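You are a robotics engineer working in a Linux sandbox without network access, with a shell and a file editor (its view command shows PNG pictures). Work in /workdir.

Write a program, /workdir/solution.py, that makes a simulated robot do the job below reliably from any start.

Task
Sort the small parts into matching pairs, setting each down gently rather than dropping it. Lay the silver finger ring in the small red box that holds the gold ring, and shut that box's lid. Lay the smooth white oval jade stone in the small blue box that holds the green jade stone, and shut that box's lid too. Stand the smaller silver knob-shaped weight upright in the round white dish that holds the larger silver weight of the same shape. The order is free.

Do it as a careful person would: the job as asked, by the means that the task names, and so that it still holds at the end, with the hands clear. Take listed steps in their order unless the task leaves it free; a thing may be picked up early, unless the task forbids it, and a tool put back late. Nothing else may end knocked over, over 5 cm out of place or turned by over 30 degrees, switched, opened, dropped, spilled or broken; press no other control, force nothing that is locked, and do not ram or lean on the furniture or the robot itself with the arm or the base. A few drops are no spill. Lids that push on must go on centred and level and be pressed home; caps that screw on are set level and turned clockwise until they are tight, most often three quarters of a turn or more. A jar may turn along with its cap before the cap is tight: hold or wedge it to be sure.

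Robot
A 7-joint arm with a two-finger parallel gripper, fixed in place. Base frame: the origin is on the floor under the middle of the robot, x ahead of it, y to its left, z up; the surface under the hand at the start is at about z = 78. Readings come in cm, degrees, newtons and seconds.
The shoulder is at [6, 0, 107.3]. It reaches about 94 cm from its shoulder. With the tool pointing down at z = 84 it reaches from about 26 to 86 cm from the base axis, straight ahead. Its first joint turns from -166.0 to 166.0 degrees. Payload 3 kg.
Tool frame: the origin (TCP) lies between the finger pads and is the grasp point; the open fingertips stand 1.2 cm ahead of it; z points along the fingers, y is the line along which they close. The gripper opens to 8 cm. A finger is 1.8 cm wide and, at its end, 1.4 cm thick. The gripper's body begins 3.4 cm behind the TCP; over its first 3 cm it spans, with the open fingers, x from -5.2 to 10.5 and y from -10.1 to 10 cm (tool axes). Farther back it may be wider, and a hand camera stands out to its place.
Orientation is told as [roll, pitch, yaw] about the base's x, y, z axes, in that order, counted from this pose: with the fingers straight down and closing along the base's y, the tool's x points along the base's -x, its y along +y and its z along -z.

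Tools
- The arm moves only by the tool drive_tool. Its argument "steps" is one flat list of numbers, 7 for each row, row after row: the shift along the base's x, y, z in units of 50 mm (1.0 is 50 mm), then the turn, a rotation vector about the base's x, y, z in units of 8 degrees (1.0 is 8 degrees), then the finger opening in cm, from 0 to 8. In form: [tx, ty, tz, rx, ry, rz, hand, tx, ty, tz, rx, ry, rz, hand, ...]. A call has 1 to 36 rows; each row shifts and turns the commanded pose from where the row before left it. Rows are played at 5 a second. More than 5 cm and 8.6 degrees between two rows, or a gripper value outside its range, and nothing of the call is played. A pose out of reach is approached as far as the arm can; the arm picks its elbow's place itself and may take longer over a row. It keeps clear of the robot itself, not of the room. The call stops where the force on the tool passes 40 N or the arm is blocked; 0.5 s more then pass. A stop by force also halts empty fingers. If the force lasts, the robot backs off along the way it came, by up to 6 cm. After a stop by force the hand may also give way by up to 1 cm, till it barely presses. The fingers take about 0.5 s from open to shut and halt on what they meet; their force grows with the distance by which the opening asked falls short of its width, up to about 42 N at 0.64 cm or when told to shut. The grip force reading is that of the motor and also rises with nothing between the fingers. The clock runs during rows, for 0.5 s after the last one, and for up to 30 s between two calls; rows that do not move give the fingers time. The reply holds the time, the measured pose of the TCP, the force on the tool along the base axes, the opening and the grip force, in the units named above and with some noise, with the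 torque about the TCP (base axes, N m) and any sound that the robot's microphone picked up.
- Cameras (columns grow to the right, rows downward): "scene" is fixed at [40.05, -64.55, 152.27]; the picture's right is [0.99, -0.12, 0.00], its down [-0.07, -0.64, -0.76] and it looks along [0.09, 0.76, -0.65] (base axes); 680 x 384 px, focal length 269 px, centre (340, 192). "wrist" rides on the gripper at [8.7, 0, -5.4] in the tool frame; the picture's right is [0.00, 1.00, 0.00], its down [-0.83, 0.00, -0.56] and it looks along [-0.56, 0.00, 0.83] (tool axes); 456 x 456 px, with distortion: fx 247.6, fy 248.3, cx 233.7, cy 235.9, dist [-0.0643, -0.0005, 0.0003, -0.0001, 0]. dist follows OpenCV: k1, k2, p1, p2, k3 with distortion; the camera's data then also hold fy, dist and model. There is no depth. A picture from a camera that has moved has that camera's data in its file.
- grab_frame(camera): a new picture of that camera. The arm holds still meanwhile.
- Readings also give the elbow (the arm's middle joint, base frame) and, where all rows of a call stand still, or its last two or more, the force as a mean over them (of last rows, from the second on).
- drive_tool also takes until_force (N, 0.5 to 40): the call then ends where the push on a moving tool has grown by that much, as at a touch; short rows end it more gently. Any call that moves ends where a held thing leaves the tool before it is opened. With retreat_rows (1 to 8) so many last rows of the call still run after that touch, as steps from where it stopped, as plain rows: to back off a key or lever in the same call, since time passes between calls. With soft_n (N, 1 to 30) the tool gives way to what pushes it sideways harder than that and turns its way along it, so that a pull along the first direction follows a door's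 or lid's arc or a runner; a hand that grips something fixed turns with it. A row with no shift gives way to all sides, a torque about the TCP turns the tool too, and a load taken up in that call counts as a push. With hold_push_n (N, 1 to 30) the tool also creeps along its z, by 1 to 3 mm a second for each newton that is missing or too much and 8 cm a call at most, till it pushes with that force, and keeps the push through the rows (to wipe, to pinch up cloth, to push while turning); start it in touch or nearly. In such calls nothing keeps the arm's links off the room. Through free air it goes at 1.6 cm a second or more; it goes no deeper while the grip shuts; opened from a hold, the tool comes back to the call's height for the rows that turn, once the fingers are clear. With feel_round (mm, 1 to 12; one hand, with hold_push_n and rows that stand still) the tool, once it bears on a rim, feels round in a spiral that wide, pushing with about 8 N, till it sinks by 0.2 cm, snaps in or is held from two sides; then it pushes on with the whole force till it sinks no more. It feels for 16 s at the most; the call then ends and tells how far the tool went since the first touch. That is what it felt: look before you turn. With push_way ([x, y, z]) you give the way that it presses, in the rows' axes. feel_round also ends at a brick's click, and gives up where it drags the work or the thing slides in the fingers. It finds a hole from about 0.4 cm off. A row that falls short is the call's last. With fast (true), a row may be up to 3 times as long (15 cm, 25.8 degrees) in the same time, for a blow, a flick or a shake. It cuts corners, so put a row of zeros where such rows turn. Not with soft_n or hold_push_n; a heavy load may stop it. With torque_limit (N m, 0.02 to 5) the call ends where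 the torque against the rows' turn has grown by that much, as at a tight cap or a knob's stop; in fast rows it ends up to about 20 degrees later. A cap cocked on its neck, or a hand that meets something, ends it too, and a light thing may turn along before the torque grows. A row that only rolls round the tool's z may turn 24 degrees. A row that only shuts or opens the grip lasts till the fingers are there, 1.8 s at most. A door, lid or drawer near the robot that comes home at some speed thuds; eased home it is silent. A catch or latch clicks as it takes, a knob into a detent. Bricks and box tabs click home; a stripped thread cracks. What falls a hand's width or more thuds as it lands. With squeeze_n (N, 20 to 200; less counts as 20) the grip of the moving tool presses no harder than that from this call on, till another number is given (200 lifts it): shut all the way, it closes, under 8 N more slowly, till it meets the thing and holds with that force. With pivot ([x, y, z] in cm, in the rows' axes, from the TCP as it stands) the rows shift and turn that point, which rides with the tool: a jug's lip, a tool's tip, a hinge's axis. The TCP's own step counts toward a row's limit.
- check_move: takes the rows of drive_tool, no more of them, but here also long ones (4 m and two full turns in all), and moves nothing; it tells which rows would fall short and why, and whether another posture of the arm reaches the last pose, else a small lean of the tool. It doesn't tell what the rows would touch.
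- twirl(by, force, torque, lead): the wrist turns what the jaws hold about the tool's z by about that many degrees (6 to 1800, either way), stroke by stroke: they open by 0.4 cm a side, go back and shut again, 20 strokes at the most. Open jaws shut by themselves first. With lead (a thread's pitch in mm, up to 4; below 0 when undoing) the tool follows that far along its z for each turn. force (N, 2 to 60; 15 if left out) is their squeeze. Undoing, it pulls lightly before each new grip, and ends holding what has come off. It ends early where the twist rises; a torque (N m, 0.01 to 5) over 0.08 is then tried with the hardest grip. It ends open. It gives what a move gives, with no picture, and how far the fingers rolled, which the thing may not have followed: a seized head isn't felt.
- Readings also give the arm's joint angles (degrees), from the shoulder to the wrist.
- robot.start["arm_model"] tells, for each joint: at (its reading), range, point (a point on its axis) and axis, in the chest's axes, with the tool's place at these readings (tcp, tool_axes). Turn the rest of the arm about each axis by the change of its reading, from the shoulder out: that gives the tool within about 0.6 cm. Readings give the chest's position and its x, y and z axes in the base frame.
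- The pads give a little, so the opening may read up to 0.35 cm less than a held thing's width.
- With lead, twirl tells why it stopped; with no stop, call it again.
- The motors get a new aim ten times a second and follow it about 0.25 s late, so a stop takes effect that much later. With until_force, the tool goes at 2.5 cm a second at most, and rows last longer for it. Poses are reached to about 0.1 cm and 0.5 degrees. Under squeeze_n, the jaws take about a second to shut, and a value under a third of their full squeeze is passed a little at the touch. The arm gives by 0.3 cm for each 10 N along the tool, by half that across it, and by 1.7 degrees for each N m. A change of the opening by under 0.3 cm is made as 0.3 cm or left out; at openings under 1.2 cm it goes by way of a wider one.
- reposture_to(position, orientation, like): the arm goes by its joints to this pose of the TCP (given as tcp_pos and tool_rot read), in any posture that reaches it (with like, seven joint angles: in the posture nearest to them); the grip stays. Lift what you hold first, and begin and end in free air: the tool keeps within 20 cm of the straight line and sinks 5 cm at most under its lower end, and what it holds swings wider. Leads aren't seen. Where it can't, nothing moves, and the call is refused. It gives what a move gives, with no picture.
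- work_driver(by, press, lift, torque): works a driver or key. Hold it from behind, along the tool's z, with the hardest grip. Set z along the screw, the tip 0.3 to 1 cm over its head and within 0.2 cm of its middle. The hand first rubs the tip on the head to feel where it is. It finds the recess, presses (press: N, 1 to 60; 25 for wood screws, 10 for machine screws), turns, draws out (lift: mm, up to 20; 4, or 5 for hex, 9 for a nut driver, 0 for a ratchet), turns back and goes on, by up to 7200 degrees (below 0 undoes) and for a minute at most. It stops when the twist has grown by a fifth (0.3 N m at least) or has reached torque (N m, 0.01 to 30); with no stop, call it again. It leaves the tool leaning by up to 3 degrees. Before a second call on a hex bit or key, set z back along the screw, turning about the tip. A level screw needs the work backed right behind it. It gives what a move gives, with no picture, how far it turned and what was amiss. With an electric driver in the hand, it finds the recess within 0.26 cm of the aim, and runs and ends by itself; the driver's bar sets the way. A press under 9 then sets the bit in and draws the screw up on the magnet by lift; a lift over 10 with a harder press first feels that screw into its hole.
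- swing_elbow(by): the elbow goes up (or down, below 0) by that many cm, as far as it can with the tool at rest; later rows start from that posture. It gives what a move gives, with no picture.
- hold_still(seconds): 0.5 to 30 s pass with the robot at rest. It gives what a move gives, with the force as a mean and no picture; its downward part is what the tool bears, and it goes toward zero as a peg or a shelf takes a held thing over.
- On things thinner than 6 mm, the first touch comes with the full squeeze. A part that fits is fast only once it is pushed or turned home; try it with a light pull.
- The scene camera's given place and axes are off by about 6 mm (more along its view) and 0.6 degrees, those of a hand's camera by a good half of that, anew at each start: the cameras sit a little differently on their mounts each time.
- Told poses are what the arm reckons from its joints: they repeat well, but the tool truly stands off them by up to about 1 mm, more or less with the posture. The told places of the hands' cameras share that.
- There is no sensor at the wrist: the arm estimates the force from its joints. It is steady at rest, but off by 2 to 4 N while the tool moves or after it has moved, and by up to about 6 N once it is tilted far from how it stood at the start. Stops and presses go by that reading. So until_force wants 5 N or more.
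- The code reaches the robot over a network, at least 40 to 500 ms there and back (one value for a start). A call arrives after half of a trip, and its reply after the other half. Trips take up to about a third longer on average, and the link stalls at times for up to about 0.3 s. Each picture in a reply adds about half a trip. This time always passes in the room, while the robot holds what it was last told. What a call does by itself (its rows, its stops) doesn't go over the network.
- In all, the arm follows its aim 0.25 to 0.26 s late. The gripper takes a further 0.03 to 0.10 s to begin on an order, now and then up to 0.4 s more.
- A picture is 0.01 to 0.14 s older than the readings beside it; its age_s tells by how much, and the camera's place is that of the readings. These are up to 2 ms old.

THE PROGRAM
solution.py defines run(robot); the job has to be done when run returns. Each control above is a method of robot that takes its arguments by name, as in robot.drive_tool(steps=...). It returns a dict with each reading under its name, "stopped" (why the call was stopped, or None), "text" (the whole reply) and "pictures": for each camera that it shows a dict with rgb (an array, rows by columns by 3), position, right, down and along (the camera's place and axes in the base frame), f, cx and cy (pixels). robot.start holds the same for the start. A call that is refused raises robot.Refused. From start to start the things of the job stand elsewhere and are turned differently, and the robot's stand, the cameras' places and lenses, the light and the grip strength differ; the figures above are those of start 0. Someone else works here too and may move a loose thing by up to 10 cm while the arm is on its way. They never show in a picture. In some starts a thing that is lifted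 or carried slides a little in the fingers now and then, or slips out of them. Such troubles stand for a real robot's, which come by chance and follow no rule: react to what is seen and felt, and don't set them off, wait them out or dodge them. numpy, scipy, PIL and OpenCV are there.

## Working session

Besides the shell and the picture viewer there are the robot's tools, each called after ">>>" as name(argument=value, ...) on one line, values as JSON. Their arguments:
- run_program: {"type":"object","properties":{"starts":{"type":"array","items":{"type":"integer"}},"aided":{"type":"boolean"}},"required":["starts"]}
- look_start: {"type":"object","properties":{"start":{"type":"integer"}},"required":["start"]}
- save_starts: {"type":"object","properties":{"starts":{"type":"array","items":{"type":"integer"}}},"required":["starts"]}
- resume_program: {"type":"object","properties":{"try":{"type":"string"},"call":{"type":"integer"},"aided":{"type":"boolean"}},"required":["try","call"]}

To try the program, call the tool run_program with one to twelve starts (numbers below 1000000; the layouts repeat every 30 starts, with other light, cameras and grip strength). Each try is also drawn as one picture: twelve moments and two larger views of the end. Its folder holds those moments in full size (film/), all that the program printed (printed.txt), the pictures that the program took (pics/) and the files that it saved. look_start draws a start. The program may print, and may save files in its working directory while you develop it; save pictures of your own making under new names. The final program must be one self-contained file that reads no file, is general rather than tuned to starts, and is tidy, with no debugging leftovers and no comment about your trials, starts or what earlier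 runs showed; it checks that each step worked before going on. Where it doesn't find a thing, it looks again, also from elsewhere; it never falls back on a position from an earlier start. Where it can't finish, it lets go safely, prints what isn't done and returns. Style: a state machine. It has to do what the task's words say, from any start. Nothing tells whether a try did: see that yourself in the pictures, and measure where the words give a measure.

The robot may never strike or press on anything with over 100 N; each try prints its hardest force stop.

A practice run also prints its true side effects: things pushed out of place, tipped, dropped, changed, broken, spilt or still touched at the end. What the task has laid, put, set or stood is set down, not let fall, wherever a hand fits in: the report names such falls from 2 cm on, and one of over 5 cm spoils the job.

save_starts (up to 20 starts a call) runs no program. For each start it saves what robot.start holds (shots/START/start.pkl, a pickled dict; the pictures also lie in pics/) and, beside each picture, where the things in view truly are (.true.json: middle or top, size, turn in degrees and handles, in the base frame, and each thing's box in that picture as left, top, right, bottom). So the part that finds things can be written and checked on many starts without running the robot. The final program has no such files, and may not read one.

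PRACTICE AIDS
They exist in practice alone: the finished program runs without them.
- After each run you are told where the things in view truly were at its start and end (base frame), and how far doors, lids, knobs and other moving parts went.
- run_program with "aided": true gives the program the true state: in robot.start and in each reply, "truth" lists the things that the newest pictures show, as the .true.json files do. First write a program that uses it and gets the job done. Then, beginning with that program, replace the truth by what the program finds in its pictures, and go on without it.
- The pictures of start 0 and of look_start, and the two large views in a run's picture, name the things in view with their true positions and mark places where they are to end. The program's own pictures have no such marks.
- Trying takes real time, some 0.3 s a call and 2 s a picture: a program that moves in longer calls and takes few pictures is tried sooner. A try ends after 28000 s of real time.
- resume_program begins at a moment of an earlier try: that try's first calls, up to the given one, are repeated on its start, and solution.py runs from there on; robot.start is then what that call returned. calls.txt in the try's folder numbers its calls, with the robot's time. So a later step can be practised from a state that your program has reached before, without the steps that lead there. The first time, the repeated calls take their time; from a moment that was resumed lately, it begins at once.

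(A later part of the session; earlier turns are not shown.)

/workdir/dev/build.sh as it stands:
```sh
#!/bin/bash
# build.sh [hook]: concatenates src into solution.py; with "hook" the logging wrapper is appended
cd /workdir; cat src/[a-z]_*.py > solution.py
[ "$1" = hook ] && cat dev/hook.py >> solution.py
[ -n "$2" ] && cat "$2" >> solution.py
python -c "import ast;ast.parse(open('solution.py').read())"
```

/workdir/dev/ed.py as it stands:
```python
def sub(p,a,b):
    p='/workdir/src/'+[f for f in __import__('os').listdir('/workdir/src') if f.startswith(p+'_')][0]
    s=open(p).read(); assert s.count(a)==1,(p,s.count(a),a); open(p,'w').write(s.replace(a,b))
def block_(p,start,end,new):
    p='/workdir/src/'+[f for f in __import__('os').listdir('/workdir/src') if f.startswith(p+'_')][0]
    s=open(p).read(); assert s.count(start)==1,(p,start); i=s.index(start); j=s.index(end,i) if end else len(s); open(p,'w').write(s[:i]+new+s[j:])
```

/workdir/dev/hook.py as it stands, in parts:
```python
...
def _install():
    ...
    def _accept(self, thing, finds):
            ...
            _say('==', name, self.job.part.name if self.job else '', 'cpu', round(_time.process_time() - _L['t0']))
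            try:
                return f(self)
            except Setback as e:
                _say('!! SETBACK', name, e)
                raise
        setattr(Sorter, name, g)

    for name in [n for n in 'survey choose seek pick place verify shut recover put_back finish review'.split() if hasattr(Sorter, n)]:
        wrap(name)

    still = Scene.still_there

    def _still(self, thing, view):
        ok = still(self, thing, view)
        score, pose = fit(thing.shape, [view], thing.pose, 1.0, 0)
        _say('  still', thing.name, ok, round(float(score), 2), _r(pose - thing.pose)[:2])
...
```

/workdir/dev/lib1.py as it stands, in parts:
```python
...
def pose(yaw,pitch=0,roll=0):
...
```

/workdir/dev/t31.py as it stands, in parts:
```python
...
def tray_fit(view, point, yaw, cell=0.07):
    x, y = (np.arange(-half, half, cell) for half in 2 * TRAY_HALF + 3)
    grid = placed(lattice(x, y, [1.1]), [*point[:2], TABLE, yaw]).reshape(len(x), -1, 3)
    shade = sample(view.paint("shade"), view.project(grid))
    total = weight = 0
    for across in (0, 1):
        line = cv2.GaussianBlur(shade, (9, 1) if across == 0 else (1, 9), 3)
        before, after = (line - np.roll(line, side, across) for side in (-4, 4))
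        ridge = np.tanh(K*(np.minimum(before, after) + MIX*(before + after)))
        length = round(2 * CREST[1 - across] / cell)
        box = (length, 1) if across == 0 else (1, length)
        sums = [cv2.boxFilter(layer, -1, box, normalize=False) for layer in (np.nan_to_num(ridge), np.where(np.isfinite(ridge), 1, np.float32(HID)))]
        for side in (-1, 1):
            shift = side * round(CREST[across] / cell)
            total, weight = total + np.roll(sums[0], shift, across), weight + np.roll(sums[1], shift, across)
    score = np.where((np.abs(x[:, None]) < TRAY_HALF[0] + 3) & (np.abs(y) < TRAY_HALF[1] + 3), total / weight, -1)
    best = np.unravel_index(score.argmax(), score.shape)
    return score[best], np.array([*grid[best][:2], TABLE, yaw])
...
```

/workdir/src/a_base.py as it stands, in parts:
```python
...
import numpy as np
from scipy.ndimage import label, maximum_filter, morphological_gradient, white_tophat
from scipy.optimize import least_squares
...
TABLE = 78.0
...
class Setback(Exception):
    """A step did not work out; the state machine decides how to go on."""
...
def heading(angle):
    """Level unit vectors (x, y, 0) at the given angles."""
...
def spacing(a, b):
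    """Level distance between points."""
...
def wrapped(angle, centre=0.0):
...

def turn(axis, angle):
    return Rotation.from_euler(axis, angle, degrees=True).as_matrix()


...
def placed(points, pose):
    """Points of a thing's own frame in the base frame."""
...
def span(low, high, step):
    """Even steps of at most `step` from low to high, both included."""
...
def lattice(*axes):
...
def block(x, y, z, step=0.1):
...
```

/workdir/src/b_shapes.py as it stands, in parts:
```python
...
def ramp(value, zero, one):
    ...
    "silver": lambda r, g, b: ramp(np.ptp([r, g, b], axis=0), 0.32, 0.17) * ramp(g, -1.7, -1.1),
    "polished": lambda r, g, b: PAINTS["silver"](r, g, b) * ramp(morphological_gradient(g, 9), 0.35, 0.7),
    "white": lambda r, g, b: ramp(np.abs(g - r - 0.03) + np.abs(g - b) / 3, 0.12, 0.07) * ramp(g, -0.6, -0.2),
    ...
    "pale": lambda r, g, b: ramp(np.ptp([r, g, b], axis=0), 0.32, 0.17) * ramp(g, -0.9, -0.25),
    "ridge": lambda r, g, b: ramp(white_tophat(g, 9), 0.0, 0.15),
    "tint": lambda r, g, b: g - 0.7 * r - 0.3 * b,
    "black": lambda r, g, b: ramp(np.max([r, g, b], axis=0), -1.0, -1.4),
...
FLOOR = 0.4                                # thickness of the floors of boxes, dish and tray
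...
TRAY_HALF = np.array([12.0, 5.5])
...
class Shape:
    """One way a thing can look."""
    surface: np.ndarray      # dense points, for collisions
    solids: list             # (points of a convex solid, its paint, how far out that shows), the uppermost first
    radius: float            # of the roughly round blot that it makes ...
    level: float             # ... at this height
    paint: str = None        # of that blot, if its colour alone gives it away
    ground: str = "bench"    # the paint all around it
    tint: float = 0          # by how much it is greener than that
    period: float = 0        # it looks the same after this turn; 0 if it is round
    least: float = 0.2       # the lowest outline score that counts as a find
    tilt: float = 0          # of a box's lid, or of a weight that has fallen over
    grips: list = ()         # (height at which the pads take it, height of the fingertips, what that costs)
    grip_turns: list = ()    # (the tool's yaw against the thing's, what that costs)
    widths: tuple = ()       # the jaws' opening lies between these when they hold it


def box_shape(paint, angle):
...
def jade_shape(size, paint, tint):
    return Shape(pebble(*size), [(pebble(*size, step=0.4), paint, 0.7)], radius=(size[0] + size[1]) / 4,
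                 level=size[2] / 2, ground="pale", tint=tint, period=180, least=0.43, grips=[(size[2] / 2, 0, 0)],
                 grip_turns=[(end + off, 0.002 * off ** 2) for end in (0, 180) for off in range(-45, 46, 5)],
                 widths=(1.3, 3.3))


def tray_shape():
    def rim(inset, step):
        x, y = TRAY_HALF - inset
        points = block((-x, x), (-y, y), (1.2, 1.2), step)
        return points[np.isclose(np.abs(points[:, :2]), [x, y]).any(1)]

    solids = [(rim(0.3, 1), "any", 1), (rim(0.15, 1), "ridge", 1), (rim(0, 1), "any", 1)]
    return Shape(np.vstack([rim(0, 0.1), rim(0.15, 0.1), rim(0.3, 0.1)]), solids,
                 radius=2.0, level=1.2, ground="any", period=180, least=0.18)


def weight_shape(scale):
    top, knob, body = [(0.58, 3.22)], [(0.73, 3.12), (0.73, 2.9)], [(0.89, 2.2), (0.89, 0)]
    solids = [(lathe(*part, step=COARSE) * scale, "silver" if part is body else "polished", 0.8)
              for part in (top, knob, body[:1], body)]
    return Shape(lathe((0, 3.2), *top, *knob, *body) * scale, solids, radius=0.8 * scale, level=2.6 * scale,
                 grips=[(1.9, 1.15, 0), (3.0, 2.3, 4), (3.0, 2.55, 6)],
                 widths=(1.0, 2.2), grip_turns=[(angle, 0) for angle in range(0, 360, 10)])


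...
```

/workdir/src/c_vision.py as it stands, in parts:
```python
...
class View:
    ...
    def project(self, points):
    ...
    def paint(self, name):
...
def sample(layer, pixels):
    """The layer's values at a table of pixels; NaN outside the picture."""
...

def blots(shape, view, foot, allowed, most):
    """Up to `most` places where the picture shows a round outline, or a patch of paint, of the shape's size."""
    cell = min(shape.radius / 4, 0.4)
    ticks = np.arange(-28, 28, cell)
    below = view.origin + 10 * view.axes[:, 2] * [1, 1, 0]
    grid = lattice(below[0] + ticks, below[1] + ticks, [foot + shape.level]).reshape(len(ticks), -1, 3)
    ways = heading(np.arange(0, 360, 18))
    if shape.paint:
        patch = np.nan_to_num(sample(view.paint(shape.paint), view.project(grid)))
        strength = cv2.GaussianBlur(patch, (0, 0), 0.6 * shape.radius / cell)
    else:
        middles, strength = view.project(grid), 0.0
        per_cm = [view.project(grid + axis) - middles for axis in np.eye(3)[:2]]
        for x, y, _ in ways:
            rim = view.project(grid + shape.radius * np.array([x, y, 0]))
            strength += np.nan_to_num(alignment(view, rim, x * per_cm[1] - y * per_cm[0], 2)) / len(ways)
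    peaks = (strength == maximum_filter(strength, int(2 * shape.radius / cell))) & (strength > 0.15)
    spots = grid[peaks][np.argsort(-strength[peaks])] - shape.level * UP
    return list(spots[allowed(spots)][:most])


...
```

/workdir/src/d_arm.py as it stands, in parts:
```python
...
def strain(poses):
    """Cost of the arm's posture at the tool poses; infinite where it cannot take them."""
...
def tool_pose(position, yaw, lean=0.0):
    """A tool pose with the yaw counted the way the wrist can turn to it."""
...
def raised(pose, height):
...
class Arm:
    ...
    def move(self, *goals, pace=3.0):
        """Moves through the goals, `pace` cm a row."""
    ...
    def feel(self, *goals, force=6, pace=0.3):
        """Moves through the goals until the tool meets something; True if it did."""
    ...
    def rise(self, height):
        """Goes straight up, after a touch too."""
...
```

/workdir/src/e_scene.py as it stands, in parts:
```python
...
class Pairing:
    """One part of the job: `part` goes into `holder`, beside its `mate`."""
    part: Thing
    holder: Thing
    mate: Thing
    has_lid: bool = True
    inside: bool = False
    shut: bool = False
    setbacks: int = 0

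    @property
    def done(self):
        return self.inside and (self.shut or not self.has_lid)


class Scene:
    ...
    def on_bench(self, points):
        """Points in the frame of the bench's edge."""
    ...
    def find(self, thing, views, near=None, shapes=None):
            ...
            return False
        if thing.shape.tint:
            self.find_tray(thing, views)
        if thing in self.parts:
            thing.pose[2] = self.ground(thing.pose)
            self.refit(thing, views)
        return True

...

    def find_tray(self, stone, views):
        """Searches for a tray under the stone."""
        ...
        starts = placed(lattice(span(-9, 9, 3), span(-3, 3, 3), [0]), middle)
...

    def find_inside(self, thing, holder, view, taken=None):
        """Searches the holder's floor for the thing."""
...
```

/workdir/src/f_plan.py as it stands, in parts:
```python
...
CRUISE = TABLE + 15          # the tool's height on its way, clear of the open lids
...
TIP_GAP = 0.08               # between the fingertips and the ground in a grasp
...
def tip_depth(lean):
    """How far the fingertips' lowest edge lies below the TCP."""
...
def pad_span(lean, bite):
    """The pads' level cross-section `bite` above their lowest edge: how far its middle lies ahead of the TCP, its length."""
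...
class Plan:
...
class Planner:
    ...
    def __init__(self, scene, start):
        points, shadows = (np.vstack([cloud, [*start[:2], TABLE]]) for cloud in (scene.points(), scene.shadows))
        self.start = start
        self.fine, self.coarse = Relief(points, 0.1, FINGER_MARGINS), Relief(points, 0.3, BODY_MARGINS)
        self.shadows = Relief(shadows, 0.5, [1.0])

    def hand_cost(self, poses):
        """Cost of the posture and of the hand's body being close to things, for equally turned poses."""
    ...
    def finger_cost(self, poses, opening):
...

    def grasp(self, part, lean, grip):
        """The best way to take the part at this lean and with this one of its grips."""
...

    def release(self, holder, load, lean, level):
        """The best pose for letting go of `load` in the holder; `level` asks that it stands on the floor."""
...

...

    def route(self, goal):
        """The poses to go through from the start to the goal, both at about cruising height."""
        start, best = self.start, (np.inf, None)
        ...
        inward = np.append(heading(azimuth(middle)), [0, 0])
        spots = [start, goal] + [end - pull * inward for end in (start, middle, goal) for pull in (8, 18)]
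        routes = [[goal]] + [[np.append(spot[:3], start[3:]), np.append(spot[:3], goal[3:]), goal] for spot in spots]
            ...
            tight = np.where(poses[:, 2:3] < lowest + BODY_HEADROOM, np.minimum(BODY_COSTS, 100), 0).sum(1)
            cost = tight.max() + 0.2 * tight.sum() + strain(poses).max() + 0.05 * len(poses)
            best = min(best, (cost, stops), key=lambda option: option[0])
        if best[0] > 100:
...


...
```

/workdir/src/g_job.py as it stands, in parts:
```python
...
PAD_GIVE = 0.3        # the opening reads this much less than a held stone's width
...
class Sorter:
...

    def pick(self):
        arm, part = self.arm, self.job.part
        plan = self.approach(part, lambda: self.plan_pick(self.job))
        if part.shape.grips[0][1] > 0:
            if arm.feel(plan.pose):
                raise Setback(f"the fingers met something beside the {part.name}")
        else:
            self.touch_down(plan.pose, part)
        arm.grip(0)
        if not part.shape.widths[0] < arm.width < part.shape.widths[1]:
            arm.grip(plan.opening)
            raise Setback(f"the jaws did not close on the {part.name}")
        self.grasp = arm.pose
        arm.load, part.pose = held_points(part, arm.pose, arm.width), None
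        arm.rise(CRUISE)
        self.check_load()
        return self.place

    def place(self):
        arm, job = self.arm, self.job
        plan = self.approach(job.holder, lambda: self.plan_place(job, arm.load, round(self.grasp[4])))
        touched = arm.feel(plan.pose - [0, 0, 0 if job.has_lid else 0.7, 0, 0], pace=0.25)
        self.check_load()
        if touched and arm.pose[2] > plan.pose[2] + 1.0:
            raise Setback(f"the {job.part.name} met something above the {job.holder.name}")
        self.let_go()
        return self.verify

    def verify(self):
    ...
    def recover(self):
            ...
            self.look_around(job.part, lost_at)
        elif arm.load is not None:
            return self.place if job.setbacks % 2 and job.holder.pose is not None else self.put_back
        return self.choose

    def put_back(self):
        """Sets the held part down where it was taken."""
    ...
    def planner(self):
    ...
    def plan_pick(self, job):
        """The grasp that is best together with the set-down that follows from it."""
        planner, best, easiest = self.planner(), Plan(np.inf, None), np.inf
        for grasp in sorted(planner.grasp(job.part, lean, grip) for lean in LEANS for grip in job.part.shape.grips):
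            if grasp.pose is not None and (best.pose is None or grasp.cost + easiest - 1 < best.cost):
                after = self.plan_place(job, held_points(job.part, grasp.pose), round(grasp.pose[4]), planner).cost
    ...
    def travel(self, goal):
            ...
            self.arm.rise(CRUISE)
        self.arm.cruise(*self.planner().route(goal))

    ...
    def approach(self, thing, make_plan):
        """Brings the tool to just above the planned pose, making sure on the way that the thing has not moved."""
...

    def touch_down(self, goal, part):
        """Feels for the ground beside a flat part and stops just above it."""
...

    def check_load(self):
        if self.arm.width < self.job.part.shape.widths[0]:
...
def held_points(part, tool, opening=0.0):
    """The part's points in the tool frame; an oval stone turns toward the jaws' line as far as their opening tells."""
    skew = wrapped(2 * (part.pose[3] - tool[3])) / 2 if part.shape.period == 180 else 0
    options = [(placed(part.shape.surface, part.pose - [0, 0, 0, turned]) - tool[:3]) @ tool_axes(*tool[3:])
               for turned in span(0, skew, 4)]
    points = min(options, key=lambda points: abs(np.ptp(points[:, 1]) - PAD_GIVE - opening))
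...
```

```bash
cd /workdir && python - <<'E'
exec(open('dev/ed.py').read())
sub('a','morphological_gradient, white_tophat','morphological_gradient')
sub('b','''    "ridge": lambda r, g, b: ramp(white_tophat(g, 9), 0.0, 0.15),\n''','''    "shade": lambda r, g, b: (r + g + b) / 3,\n''')
block_('b','def tray_shape():','def weight_shape','''def tray_shape():
    points = block(*((-half, half) for half in TRAY_HALF), (1.2, 1.2))
    return Shape(points[(np.abs(points[:, :2]) > TRAY_HALF - 0.35).any(1)], [], radius=2.0, level=1.1, period=180, least=0.48)


''')
sub('b','''    widths: tuple = ()       # the jaws' opening lies between these when they hold it
''','''    widths: tuple = ()       # the jaws' opening lies between these when they hold it
    smooth: bool = False     # it squirts out from under leaning pads unless it sits square and near their steep edge
''')
sub('b','widths=(1.3, 3.3))','widths=(1.3, 3.3), smooth=True)')
sub('c','''def blots(shape''','''def tray_fit(shape, view, point, yaw, cell=0.07):
    """The best (score, pose) of a tray that has this yaw and reaches to near the point; its rim is a thin bright line."""
    x, y = (np.arange(-half, half, cell) for half in 2 * TRAY_HALF + 3)
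    grid = placed(lattice(x, y, [shape.level]), [*point[:2], TABLE, yaw]).reshape(len(x), -1, 3)
    shade, crest = sample(view.paint("shade"), view.project(grid)), np.round((TRAY_HALF - 0.18) / cell).astype(int)
    found = seen = 0
    for across, along in ((0, np.array([1, 0])), (1, np.array([0, 1]))):
        line = cv2.GaussianBlur(shade, tuple(1 + 8 * along), 3)
        before, after = (line - np.roll(line, side, across) for side in (-4, 4))
        ridge = np.tanh(6 * np.minimum(before, after) + 1.5 * (before + after))
        sums = cv2.blur(np.dstack([np.nan_to_num(ridge), np.where(np.isnan(ridge), 0.5, 1)]),
                        tuple(1 + 2 * crest[1 - across] * along)) * crest[1 - across]
        for side in (-1, 1):
            found, seen = np.roll(sums, side * crest[across], across).transpose(2, 0, 1) + [found, seen]
    scores = np.where((np.abs(x[:, None]) < TRAY_HALF[0] + 3) & (np.abs(y) < TRAY_HALF[1] + 3), found / seen, -1)
    best = np.unravel_index(scores.argmax(), scores.shape)
    return scores[best], np.array([*grid[best][:2], TABLE, yaw])


def blots(shape''')
sub('c','''    found = seen = 0
''','''    totals = 0
''')
sub('c','''        for side in (-1, 1):
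            found, seen = np.roll(sums, side * crest[across], across).transpose(2, 0, 1) + [found, seen]
    scores = np.where((np.abs(x[:, None]) < TRAY_HALF[0] + 3) & (np.abs(y) < TRAY_HALF[1] + 3), found / seen, -1)
''','''        totals = totals + np.roll(sums, crest[across], across) + np.roll(sums, -crest[across], across)
    within = (np.abs(x[:, None]) < TRAY_HALF[0] + 3) & (np.abs(y) < TRAY_HALF[1] + 3)
    scores = within * totals[..., 0] / totals[..., 1]
''')
block_('e','    def find_tray(','    def find_inside','''    def find_tray(self, point, view):
        """Searches for the tray under or beside the point."""
        shape = self.tray.shapes[0]
        fits = [tray_fit(shape, view, point, self.edge[3] + skew) for skew in span(-6, 6, 1)]
        self._accept(self.tray, [(score / shape.least, pose, shape) for score, pose in fits])

''')
sub('e','''        if thing.shape.tint:
            self.find_tray(thing, views)
        if thing in self.parts:
            thing.pose[2]''','''        if thing in self.parts:
            self.find_tray(thing.pose, views[0])
            thing.pose[2]''')
sub('e','''    setbacks: int = 0
''','''    setbacks: int = 0
    nudges: int = 0
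    misses: list = field(default_factory=list)      # tool poses at which the fingers met something
''')
block_('f','    def grasp(self','    def release','''    def grasp(self, part, lean, grip, misses):
        """The best way to take the part at this lean and with this one of its grips, unlike the ways that failed."""
        best, shape, (level, tips, grip_cost) = Plan(np.inf, None), part.shape, grip
        middle, length = pad_span(lean, level - tips - TIP_GAP)
        middle -= 0.25 * shape.smooth * np.sign(lean) * ramp(abs(lean), 8, 18)
        offsets = lattice(np.array([0, -0.25, 0.25]) * ramp(length, 1.3, 1.8), [0, -0.15, 0.15], [0])
        hold_cost = grip_cost + (2 + 2 * shape.smooth) * max(1.8 - length, 0) + np.abs(offsets) @ [2, 2, 0]
        offsets += [-middle, 0, tips + TIP_GAP + tip_depth(lean)]
        for angle, awkwardness in shape.grip_turns:
            poses = np.tile(tool_pose(part.pose, part.pose[3] + angle, lean), (len(offsets), 1))
            poses[:, :3] = placed(offsets, poses[0])
            repeats = sum(ramp(abs(skew(poses[0], miss)), 50, 0) for miss in misses if spacing(miss, poses[0]) < 2)
            costs = awkwardness + hold_cost + 6 * repeats + self.hand_cost(poses)
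            width = 2 * np.abs(shape.surface @ heading(angle + 90)).max()
            for spare in (0.5, 0.7, 1.1, 1.8) if costs.min() < best.cost else ():
                total = costs + self.finger_cost(poses, width + spare)
                best = min(best, Plan(total.min(), poses[total.argmin()], round(width + spare, 1)))
        return best

''')
sub('a','''def turn(axis''','''def skew(a, b):
    """The angle between the lines along which two poses point."""
    return wrapped(2 * (a[3] - b[3])) / 2


def turn(axis''')
sub('e','''self.edge[3] + skew) for skew in span(-6, 6, 1)]''','''self.edge[3] + off) for off in span(-6, 6, 1)]''')
sub('f','''        self.start = start
''','''        self.start, self.on_bench = start, scene.on_bench
''')
sub('f','''    def route(self, goal):
        """The poses to go through from the start to the goal, both at about cruising height."""''','''    def route(self, goal, laden):
        """The poses to go through from the start to the goal, both at about cruising height."""''')
sub('f','''        spots = [start, goal] + [end - pull * inward for end in (start, middle, goal) for pull in (8, 18)]''','''        spots = [start, goal] + [end - pull * inward for end in (start, middle, goal) for pull in (-8, 8, 18)]''')
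sub('f','''            cost = tight.max() + 0.2 * tight.sum() + strain(poses).max() + 0.05 * len(poses)
''','''            brink = ramp(self.on_bench(poses)[:, 1], 14, 2).sum() * laden
            cost = tight.max() + 0.2 * tight.sum() + strain(poses).max() + 0.05 * len(poses) + 0.5 * brink
''')
sub('g','self.planner().route(goal))','self.planner().route(goal, self.arm.load is not None))')
sub('g','''        for grasp in sorted(planner.grasp(job.part, lean, grip) for lean in LEANS for grip in job.part.shape.grips):
''','''        for grasp in sorted(planner.grasp(job.part, lean, grip, job.misses)
                            for lean in LEANS for grip in job.part.shape.grips):
''')
block_('g','    def pick(self):','    def place(self)','''    def pick(self):
        arm, job, part = self.arm, self.job, self.job.part
        plan = self.approach(part, lambda: self.plan_pick(job))
        if not self.straddle(part, plan.pose):
            job.misses.append(plan.pose)
            raise Setback(f"the fingers met something beside the {part.name}")
        if part.shape.smooth and abs(plan.pose[4]) > 12 and abs(skew(part.pose, plan.pose)) > 15 and job.nudges < 3:
            return self.square_up
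        arm.grip(0)
        if not part.shape.widths[0] < arm.width < part.shape.widths[1]:
            arm.grip(plan.opening)
            raise Setback(f"the jaws did not close on the {part.name}")
        self.grasp = arm.pose
        arm.load, part.pose = held_points(part, arm.pose, arm.width), None
        arm.rise(CRUISE)
        self.check_load()
        return self.place

    def square_up(self):
        """Turns the stone into line with the jaws by closing them to just its width."""
        arm, part = self.arm, self.job.part
        self.job.nudges += 1
        arm.grip(np.ptp(part.shape.surface[:, 1]) - PAD_GIVE / 2)
        arm.grip(arm.width + 0.7)
        part.pose[3] = arm.pose[3]
        return self.pick

''')
block_('g','    def touch_down(','    def check_load','''    def straddle(self, part, goal):
        """Lowers the open fingers round the part; False if something is in their way."""
        arm = self.arm
        if part.shape.grips[0][1] > 0:
            return not arm.feel(goal)
        arm.move(raised(goal, goal[2] + 1.8), pace=1.0)
        arm.feel(raised(goal, goal[2] - 0.8), pace=0.15)        # a flat part: feel for the ground beside it
        ground = arm.pose[2] - tip_depth(goal[4])
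        if ground > max(part.pose[2], TABLE + FLOOR) + 0.3:
            return False
        part.pose[2] = ground
        arm.move(raised(goal, arm.pose[2] + TIP_GAP))
        return True

''')
sub('g','''    skew = wrapped(2 * (part.pose[3] - tool[3])) / 2 if part.shape.period == 180 else 0
''','')
sub('g','for turned in span(0, skew, 4)]','for turned in span(0, skew(part.pose, tool) * part.shape.smooth, 4)]')
sub('g','''            if arm.load is not None:
                self.scene.find_inside(self.job.mate, thing, view)
''','''            if arm.load is not None:
                self.scene.find_inside(self.job.mate, thing, view)
            elif thing.shape.smooth:
                self.scene.find_tray(thing.pose, view)
''')
E
sed -i "s/'survey choose seek pick place/'survey choose seek pick square_up place/" dev/hook.py
cat dev/plan30.py; dev/build.sh hook
```

```text
"""offline planner test on true layouts: plan30.py [layouts]"""
import sys,json
exec(open('/workdir/dev/mod.py').read())
def layout(s):
    th={}
    for c in ('scene','wrist'):
        for t in json.load(open(f'/workdir/shots/{s}/pics/000_{c}.true.json'))['things']:
            th[(t['name'],tuple(t.get('centre',t.get('top'))))]=t
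    o=truth_pose(list(th.values())); b=o['blue']
    def at(u,v,z,y): return np.array([*placed([u,v,0],b)[:2],z,b[3]+y])
    o['jade']=at(-16.6,22.3,78.4,148); o['tray']=at(-8,19.5,78,0); o['dish']=at(18,0,78,0); o['big']=at(16.5,0,78.4,0); o['green']=at(-1,0,78.4,0)
    o['gold']=np.array([*placed([-1.15,.05,0],o['red'])[:2],78.4,o['red'][3]])
    o.setdefault('ring',at(-20,-8,78,0))
    return o
_L=pickle.load(open('/workdir/runs/018_start17/log.pkl','rb'))
_F=_L['fixtures']-[37,54,0]; _g=np.abs(_F-np.round(_F*1)/1)
def split(run,s):
    L=pickle.load(open(f'/workdir/runs/{run}/log.pkl','rb')); b=layout(s)['blue']; F=L['fixtures'].astype(float); E=(F-L['edge'][:3])@turn('z',L['edge'][3])
    g=(np.abs(E[:,:2]-np.round(E[:,:2]))<1e-3).all(1); F=(F-[b[0],b[1],0])@turn('z',b[3]); return F[~g|(F[:,2]>100)],F[g]
FIX,SHAD=split('018_start0',0)
NAMES = {'red box': 'red', 'blue box': 'blue', 'white dish': 'dish', 'silver ring': 'ring', 'small weight': 'weight','white jade': 'jade', 'green jade': 'green', 'gold ring': 'gold', 'large weight': 'big', 'tray': 'tray'}
def sorter(s):
    o=layout(s); S=Sorter.__new__(Sorter); S.scene=Scene(); S.job=None
    class A: pass
    S.arm=A(); S.arm.load=None; b=o['blue']
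    S.arm.pose=tool_pose(raised(placed([-10,-5,0],b),93),b[3]+90)
    for t in S.scene.things: t.pose=o[NAMES[t.name]].copy(); t.shape=t.shapes[0]
    S.scene.fixtures=placed(FIX,[b[0],b[1],0,b[3]]); S.scene.shadows=placed(SHAD,[b[0],b[1],0,b[3]]); S.scene.edge=np.array([*placed([0,-14,0],b),b[3]])
    return S,o
def show(p): return 'None' if p.pose is None else f"{p.cost:5.1f} tw{posture(p.pose)[1][0]+45:5.0f} L{p.pose[4]:3.0f} r{posture(p.pose)[0][0]:.1f}"
if __name__=='__main__':
  for s in [int(a) for a in sys.argv[1:]] or range(30):
    S,o=sorter(s); jobs=list(S.scene.pairings); out=[]
    while jobs:
        plans=[S.plan_pick(j) for j in jobs]; i=int(np.argmin([p.cost+12*(not j.has_lid) for p,j in zip(plans,jobs)])); j=jobs.pop(i); p=plans[i]
        if p.pose is None:
            g=min(S.planner().grasp(j.part,l,g) for l in LEANS for g in j.part.shape.grips); out.append(f"  {j.part.name:12s} FAIL grasp {show(g)}"); continue
        load=held_points(j.part,p.pose); sk=wrapped(2*(j.part.pose[3]-p.pose[3]))/2; j.part.pose=None
        r=S.plan_place(j,load,round(p.pose[4])); t=f"  {j.part.name:12s} pick {show(p)} z{p.pose[2]:.1f} sk{sk:4.0f} o{p.opening} | place {show(r)} z{r.pose[2]:.1f}"
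        if j.has_lid:
            j.mate.pose=None; l=S.planner().lid_push(j.holder); t+=' | lid '+show(l); j.holder.shape=j.holder.shapes[1]
        out.append(t)
    print(s); print('\n'.join(out),flush=True)
```

```bash
cd /workdir && python - <<'E'
exec(open('dev/ed.py').read())
sub('e','''        if thing in self.parts:
            self.find_tray(thing.pose, views[0])
''','''        if thing.shape.smooth:
            self.find_tray(thing.pose, views[0])
        if thing in self.parts:
''')
E
sed -i 's/S.planner().grasp(j.part,l,g)/S.planner().grasp(j.part,l,g,[])/' dev/plan30.py; dev/build.sh hook; (python dev/plan30.py 0 3 4 11 12 13 > /tmp/p1.txt 2>&1 & python dev/plan30.py 14 18 20 21 27 28 > /tmp/p2.txt 2>&1; wait); cat /tmp/p1.txt /tmp/p2.txt
```

```text
0
  silver ring  pick   7.1 tw   44 L  0 r51.4 z79.3 sk -90 o4.0 | place   7.1 tw   81 L  5 r58.0 z80.6 | lid   0.2 tw   51 L  0 r61.8
  white jade   pick  22.0 tw -105 L-35 r70.3 z80.0 sk  30 o2.8 | place   7.6 tw   40 L  5 r60.4 z80.6 | lid   0.0 tw   31 L  0 r70.2
  small weight pick   7.8 tw  113 L-10 r70.0 z80.6 sk  10 o3.6 | place   7.0 tw  161 L-15 r71.2 z81.2
3
  silver ring  pick   8.6 tw  152 L 10 r51.5 z79.4 sk  82 o4.0 | place   7.4 tw  116 L  5 r33.3 z80.8 | lid   4.3 tw   93 L 20 r29.4
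  white jade   pick  10.8 tw   45 L-15 r69.6 z79.9 sk  25 o2.7 | place   7.2 tw   48 L  5 r52.9 z80.7 | lid   0.0 tw   37 L  0 r61.6
  small weight pick   1.3 tw   74 L  0 r53.2 z80.4 sk -40 o3.6 | place   1.2 tw   97 L  0 r68.3 z81.0
4
  silver ring  pick  11.9 tw    0 L 15 r56.0 z79.5 sk  66 o4.0 | place   7.6 tw  -50 L 15 r37.8 z80.8 | lid   0.1 tw  -36 L  0 r50.3
  white jade   pick  16.5 tw   50 L 15 r71.5 z79.9 sk  30 o3.0 | place   7.3 tw   50 L 15 r55.7 z80.8 | lid   0.0 tw   28 L  0 r67.8
  small weight pick   2.3 tw   15 L 10 r61.0 z80.6 sk -80 o3.6 | place   1.8 tw  -29 L 10 r69.3 z81.1
11
  small weight pick   1.2 tw   64 L  0 r69.5 z80.4 sk  80 o3.6 | place   1.2 tw   91 L  0 r67.9 z81.0
  white jade   pick  17.8 tw   61 L  5 r69.1 z79.8 sk  15 o2.5 | place   6.9 tw   40 L  5 r54.0 z80.7 | lid   0.0 tw   30 L  0 r63.4
  silver ring  pick   7.7 tw   72 L  0 r38.5 z79.3 sk -90 o4.0 | place   7.1 tw   98 L  5 r57.6 z80.6 | lid   0.2 tw   67 L  0 r57.8
12
  white jade   pick  10.8 tw   40 L-10 r67.8 z79.8 sk  25 o2.7 | place   7.4 tw   41 L  5 r48.5 z80.6 | lid   0.1 tw   44 L  0 r58.3
  small weight pick   1.2 tw   32 L  0 r45.7 z80.4 sk -50 o3.6 | place   1.2 tw   84 L  0 r62.3 z81.0
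  silver ring  pick  17.4 tw  -96 L 15 r49.9 z79.5 sk -90 o4.0 | place  15.3 tw  197 L  5 r44.2 z80.8 | lid   4.2 tw  217 L  0 r35.6
13
  white jade   pick  12.1 tw   51 L  5 r68.9 z79.8 sk  25 o2.7 | place   7.0 tw   40 L  5 r54.0 z80.7 | lid   0.0 tw   30 L  0 r63.4
  silver ring  pick   8.2 tw   68 L 10 r47.5 z79.4 sk -82 o4.0 | place   7.4 tw  106 L  5 r54.3 z80.8 | lid   0.2 tw   75 L  0 r52.9
  small weight pick   6.9 tw  166 L-20 r70.1 z81.8 sk -30 o3.6 | place   1.5 tw   75 L-20 r68.0 z82.4
14
  silver ring  pick   9.8 tw  151 L 10 r49.2 z79.4 sk -90 o4.0 | place   8.9 tw   62 L 10 r32.6 z80.8 | lid   7.4 tw  102 L 20 r42.0
  white jade   pick  10.2 tw   40 L-15 r63.7 z79.9 sk  25 o2.7 | place   7.1 tw   50 L  5 r46.2 z80.7 | lid   0.0 tw   36 L  0 r54.7
  small weight pick   1.2 tw   52 L  0 r60.3 z80.4 sk -10 o3.6 | place   1.2 tw   91 L  0 r61.3 z81.0
18
  silver ring  pick   7.8 tw   -7 L 10 r35.4 z79.4 sk -90 o4.0 | place   7.3 tw  -18 L 10 r50.1 z80.8 | lid   0.0 tw    4 L  0 r63.0
  white jade   pick  11.9 tw   47 L  0 r70.1 z79.7 sk  25 o2.7 | place   7.4 tw   40 L  5 r54.0 z80.7 | lid   0.0 tw   30 L  0 r63.4
  small weight pick   6.8 tw  155 L-20 r70.3 z81.8 sk -20 o3.6 | place   1.5 tw   75 L-20 r68.0 z82.4
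20
  white jade   pick  11.6 tw   45 L  0 r70.1 z79.7 sk  25 o2.7 | place   8.8 tw   37 L  5 r52.7 z80.6 | lid   0.1 tw   42 L  0 r62.8
  small weight pick   1.2 tw   46 L  0 r63.0 z80.4 sk -60 o3.6 | place   1.2 tw   81 L  0 r65.9 z81.0
  silver ring  pick  17.8 tw  187 L 25 r58.1 z79.5 sk -74 o4.0 | place   6.8 tw  127 L 25 r40.7 z80.9 | lid   0.2 tw   72 L  0 r43.9
21
  silver ring  pick   7.4 tw   -1 L  0 r56.0 z79.3 sk -82 o4.0 | place   7.0 tw   79 L  5 r50.0 z80.6 | lid   4.8 tw   89 L 10 r53.9
  white jade   pick  22.0 tw -105 L-35 r70.3 z80.0 sk  30 o2.8 | place   7.6 tw   40 L  5 r60.4 z80.6 | lid   0.0 tw   31 L  0 r70.2
  small weight pick  19.8 tw  179 L-35 r71.1 z81.9 sk -40 o3.6 | place   4.9 tw  -86 L-35 r71.1 z82.4
27
  white jade   pick  11.4 tw   54 L  5 r70.4 z79.8 sk  25 o2.7 | place   6.8 tw   43 L  5 r56.9 z80.8 | lid   0.0 tw   33 L  0 r66.0
  silver ring  pick  12.3 tw   48 L  5 r43.2 z79.4 sk -90 o4.0 | place  11.6 tw  -44 L  5 r49.0 z80.7 | lid   0.2 tw  -47 L  0 r58.3
  small weight pick   2.3 tw   22 L 10 r57.0 z80.6 sk -80 o3.6 | place   1.7 tw  -14 L 10 r69.5 z81.1
28
  white jade   pick  11.5 tw   54 L  5 r70.4 z79.8 sk  25 o2.7 | place   6.9 tw   43 L  5 r57.0 z80.7 | lid   0.0 tw   33 L  0 r66.0
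  small weight pick   3.0 tw   65 L  5 r69.5 z80.5 sk  70 o3.6 | place   2.2 tw  -21 L  5 r70.8 z81.1
  silver ring  pick  16.3 tw    7 L  0 r64.3 z79.3 sk -90 o4.0 | place   9.5 tw  -27 L  5 r44.7 z80.6 | lid   0.6 tw   -4 L  0 r55.7
```

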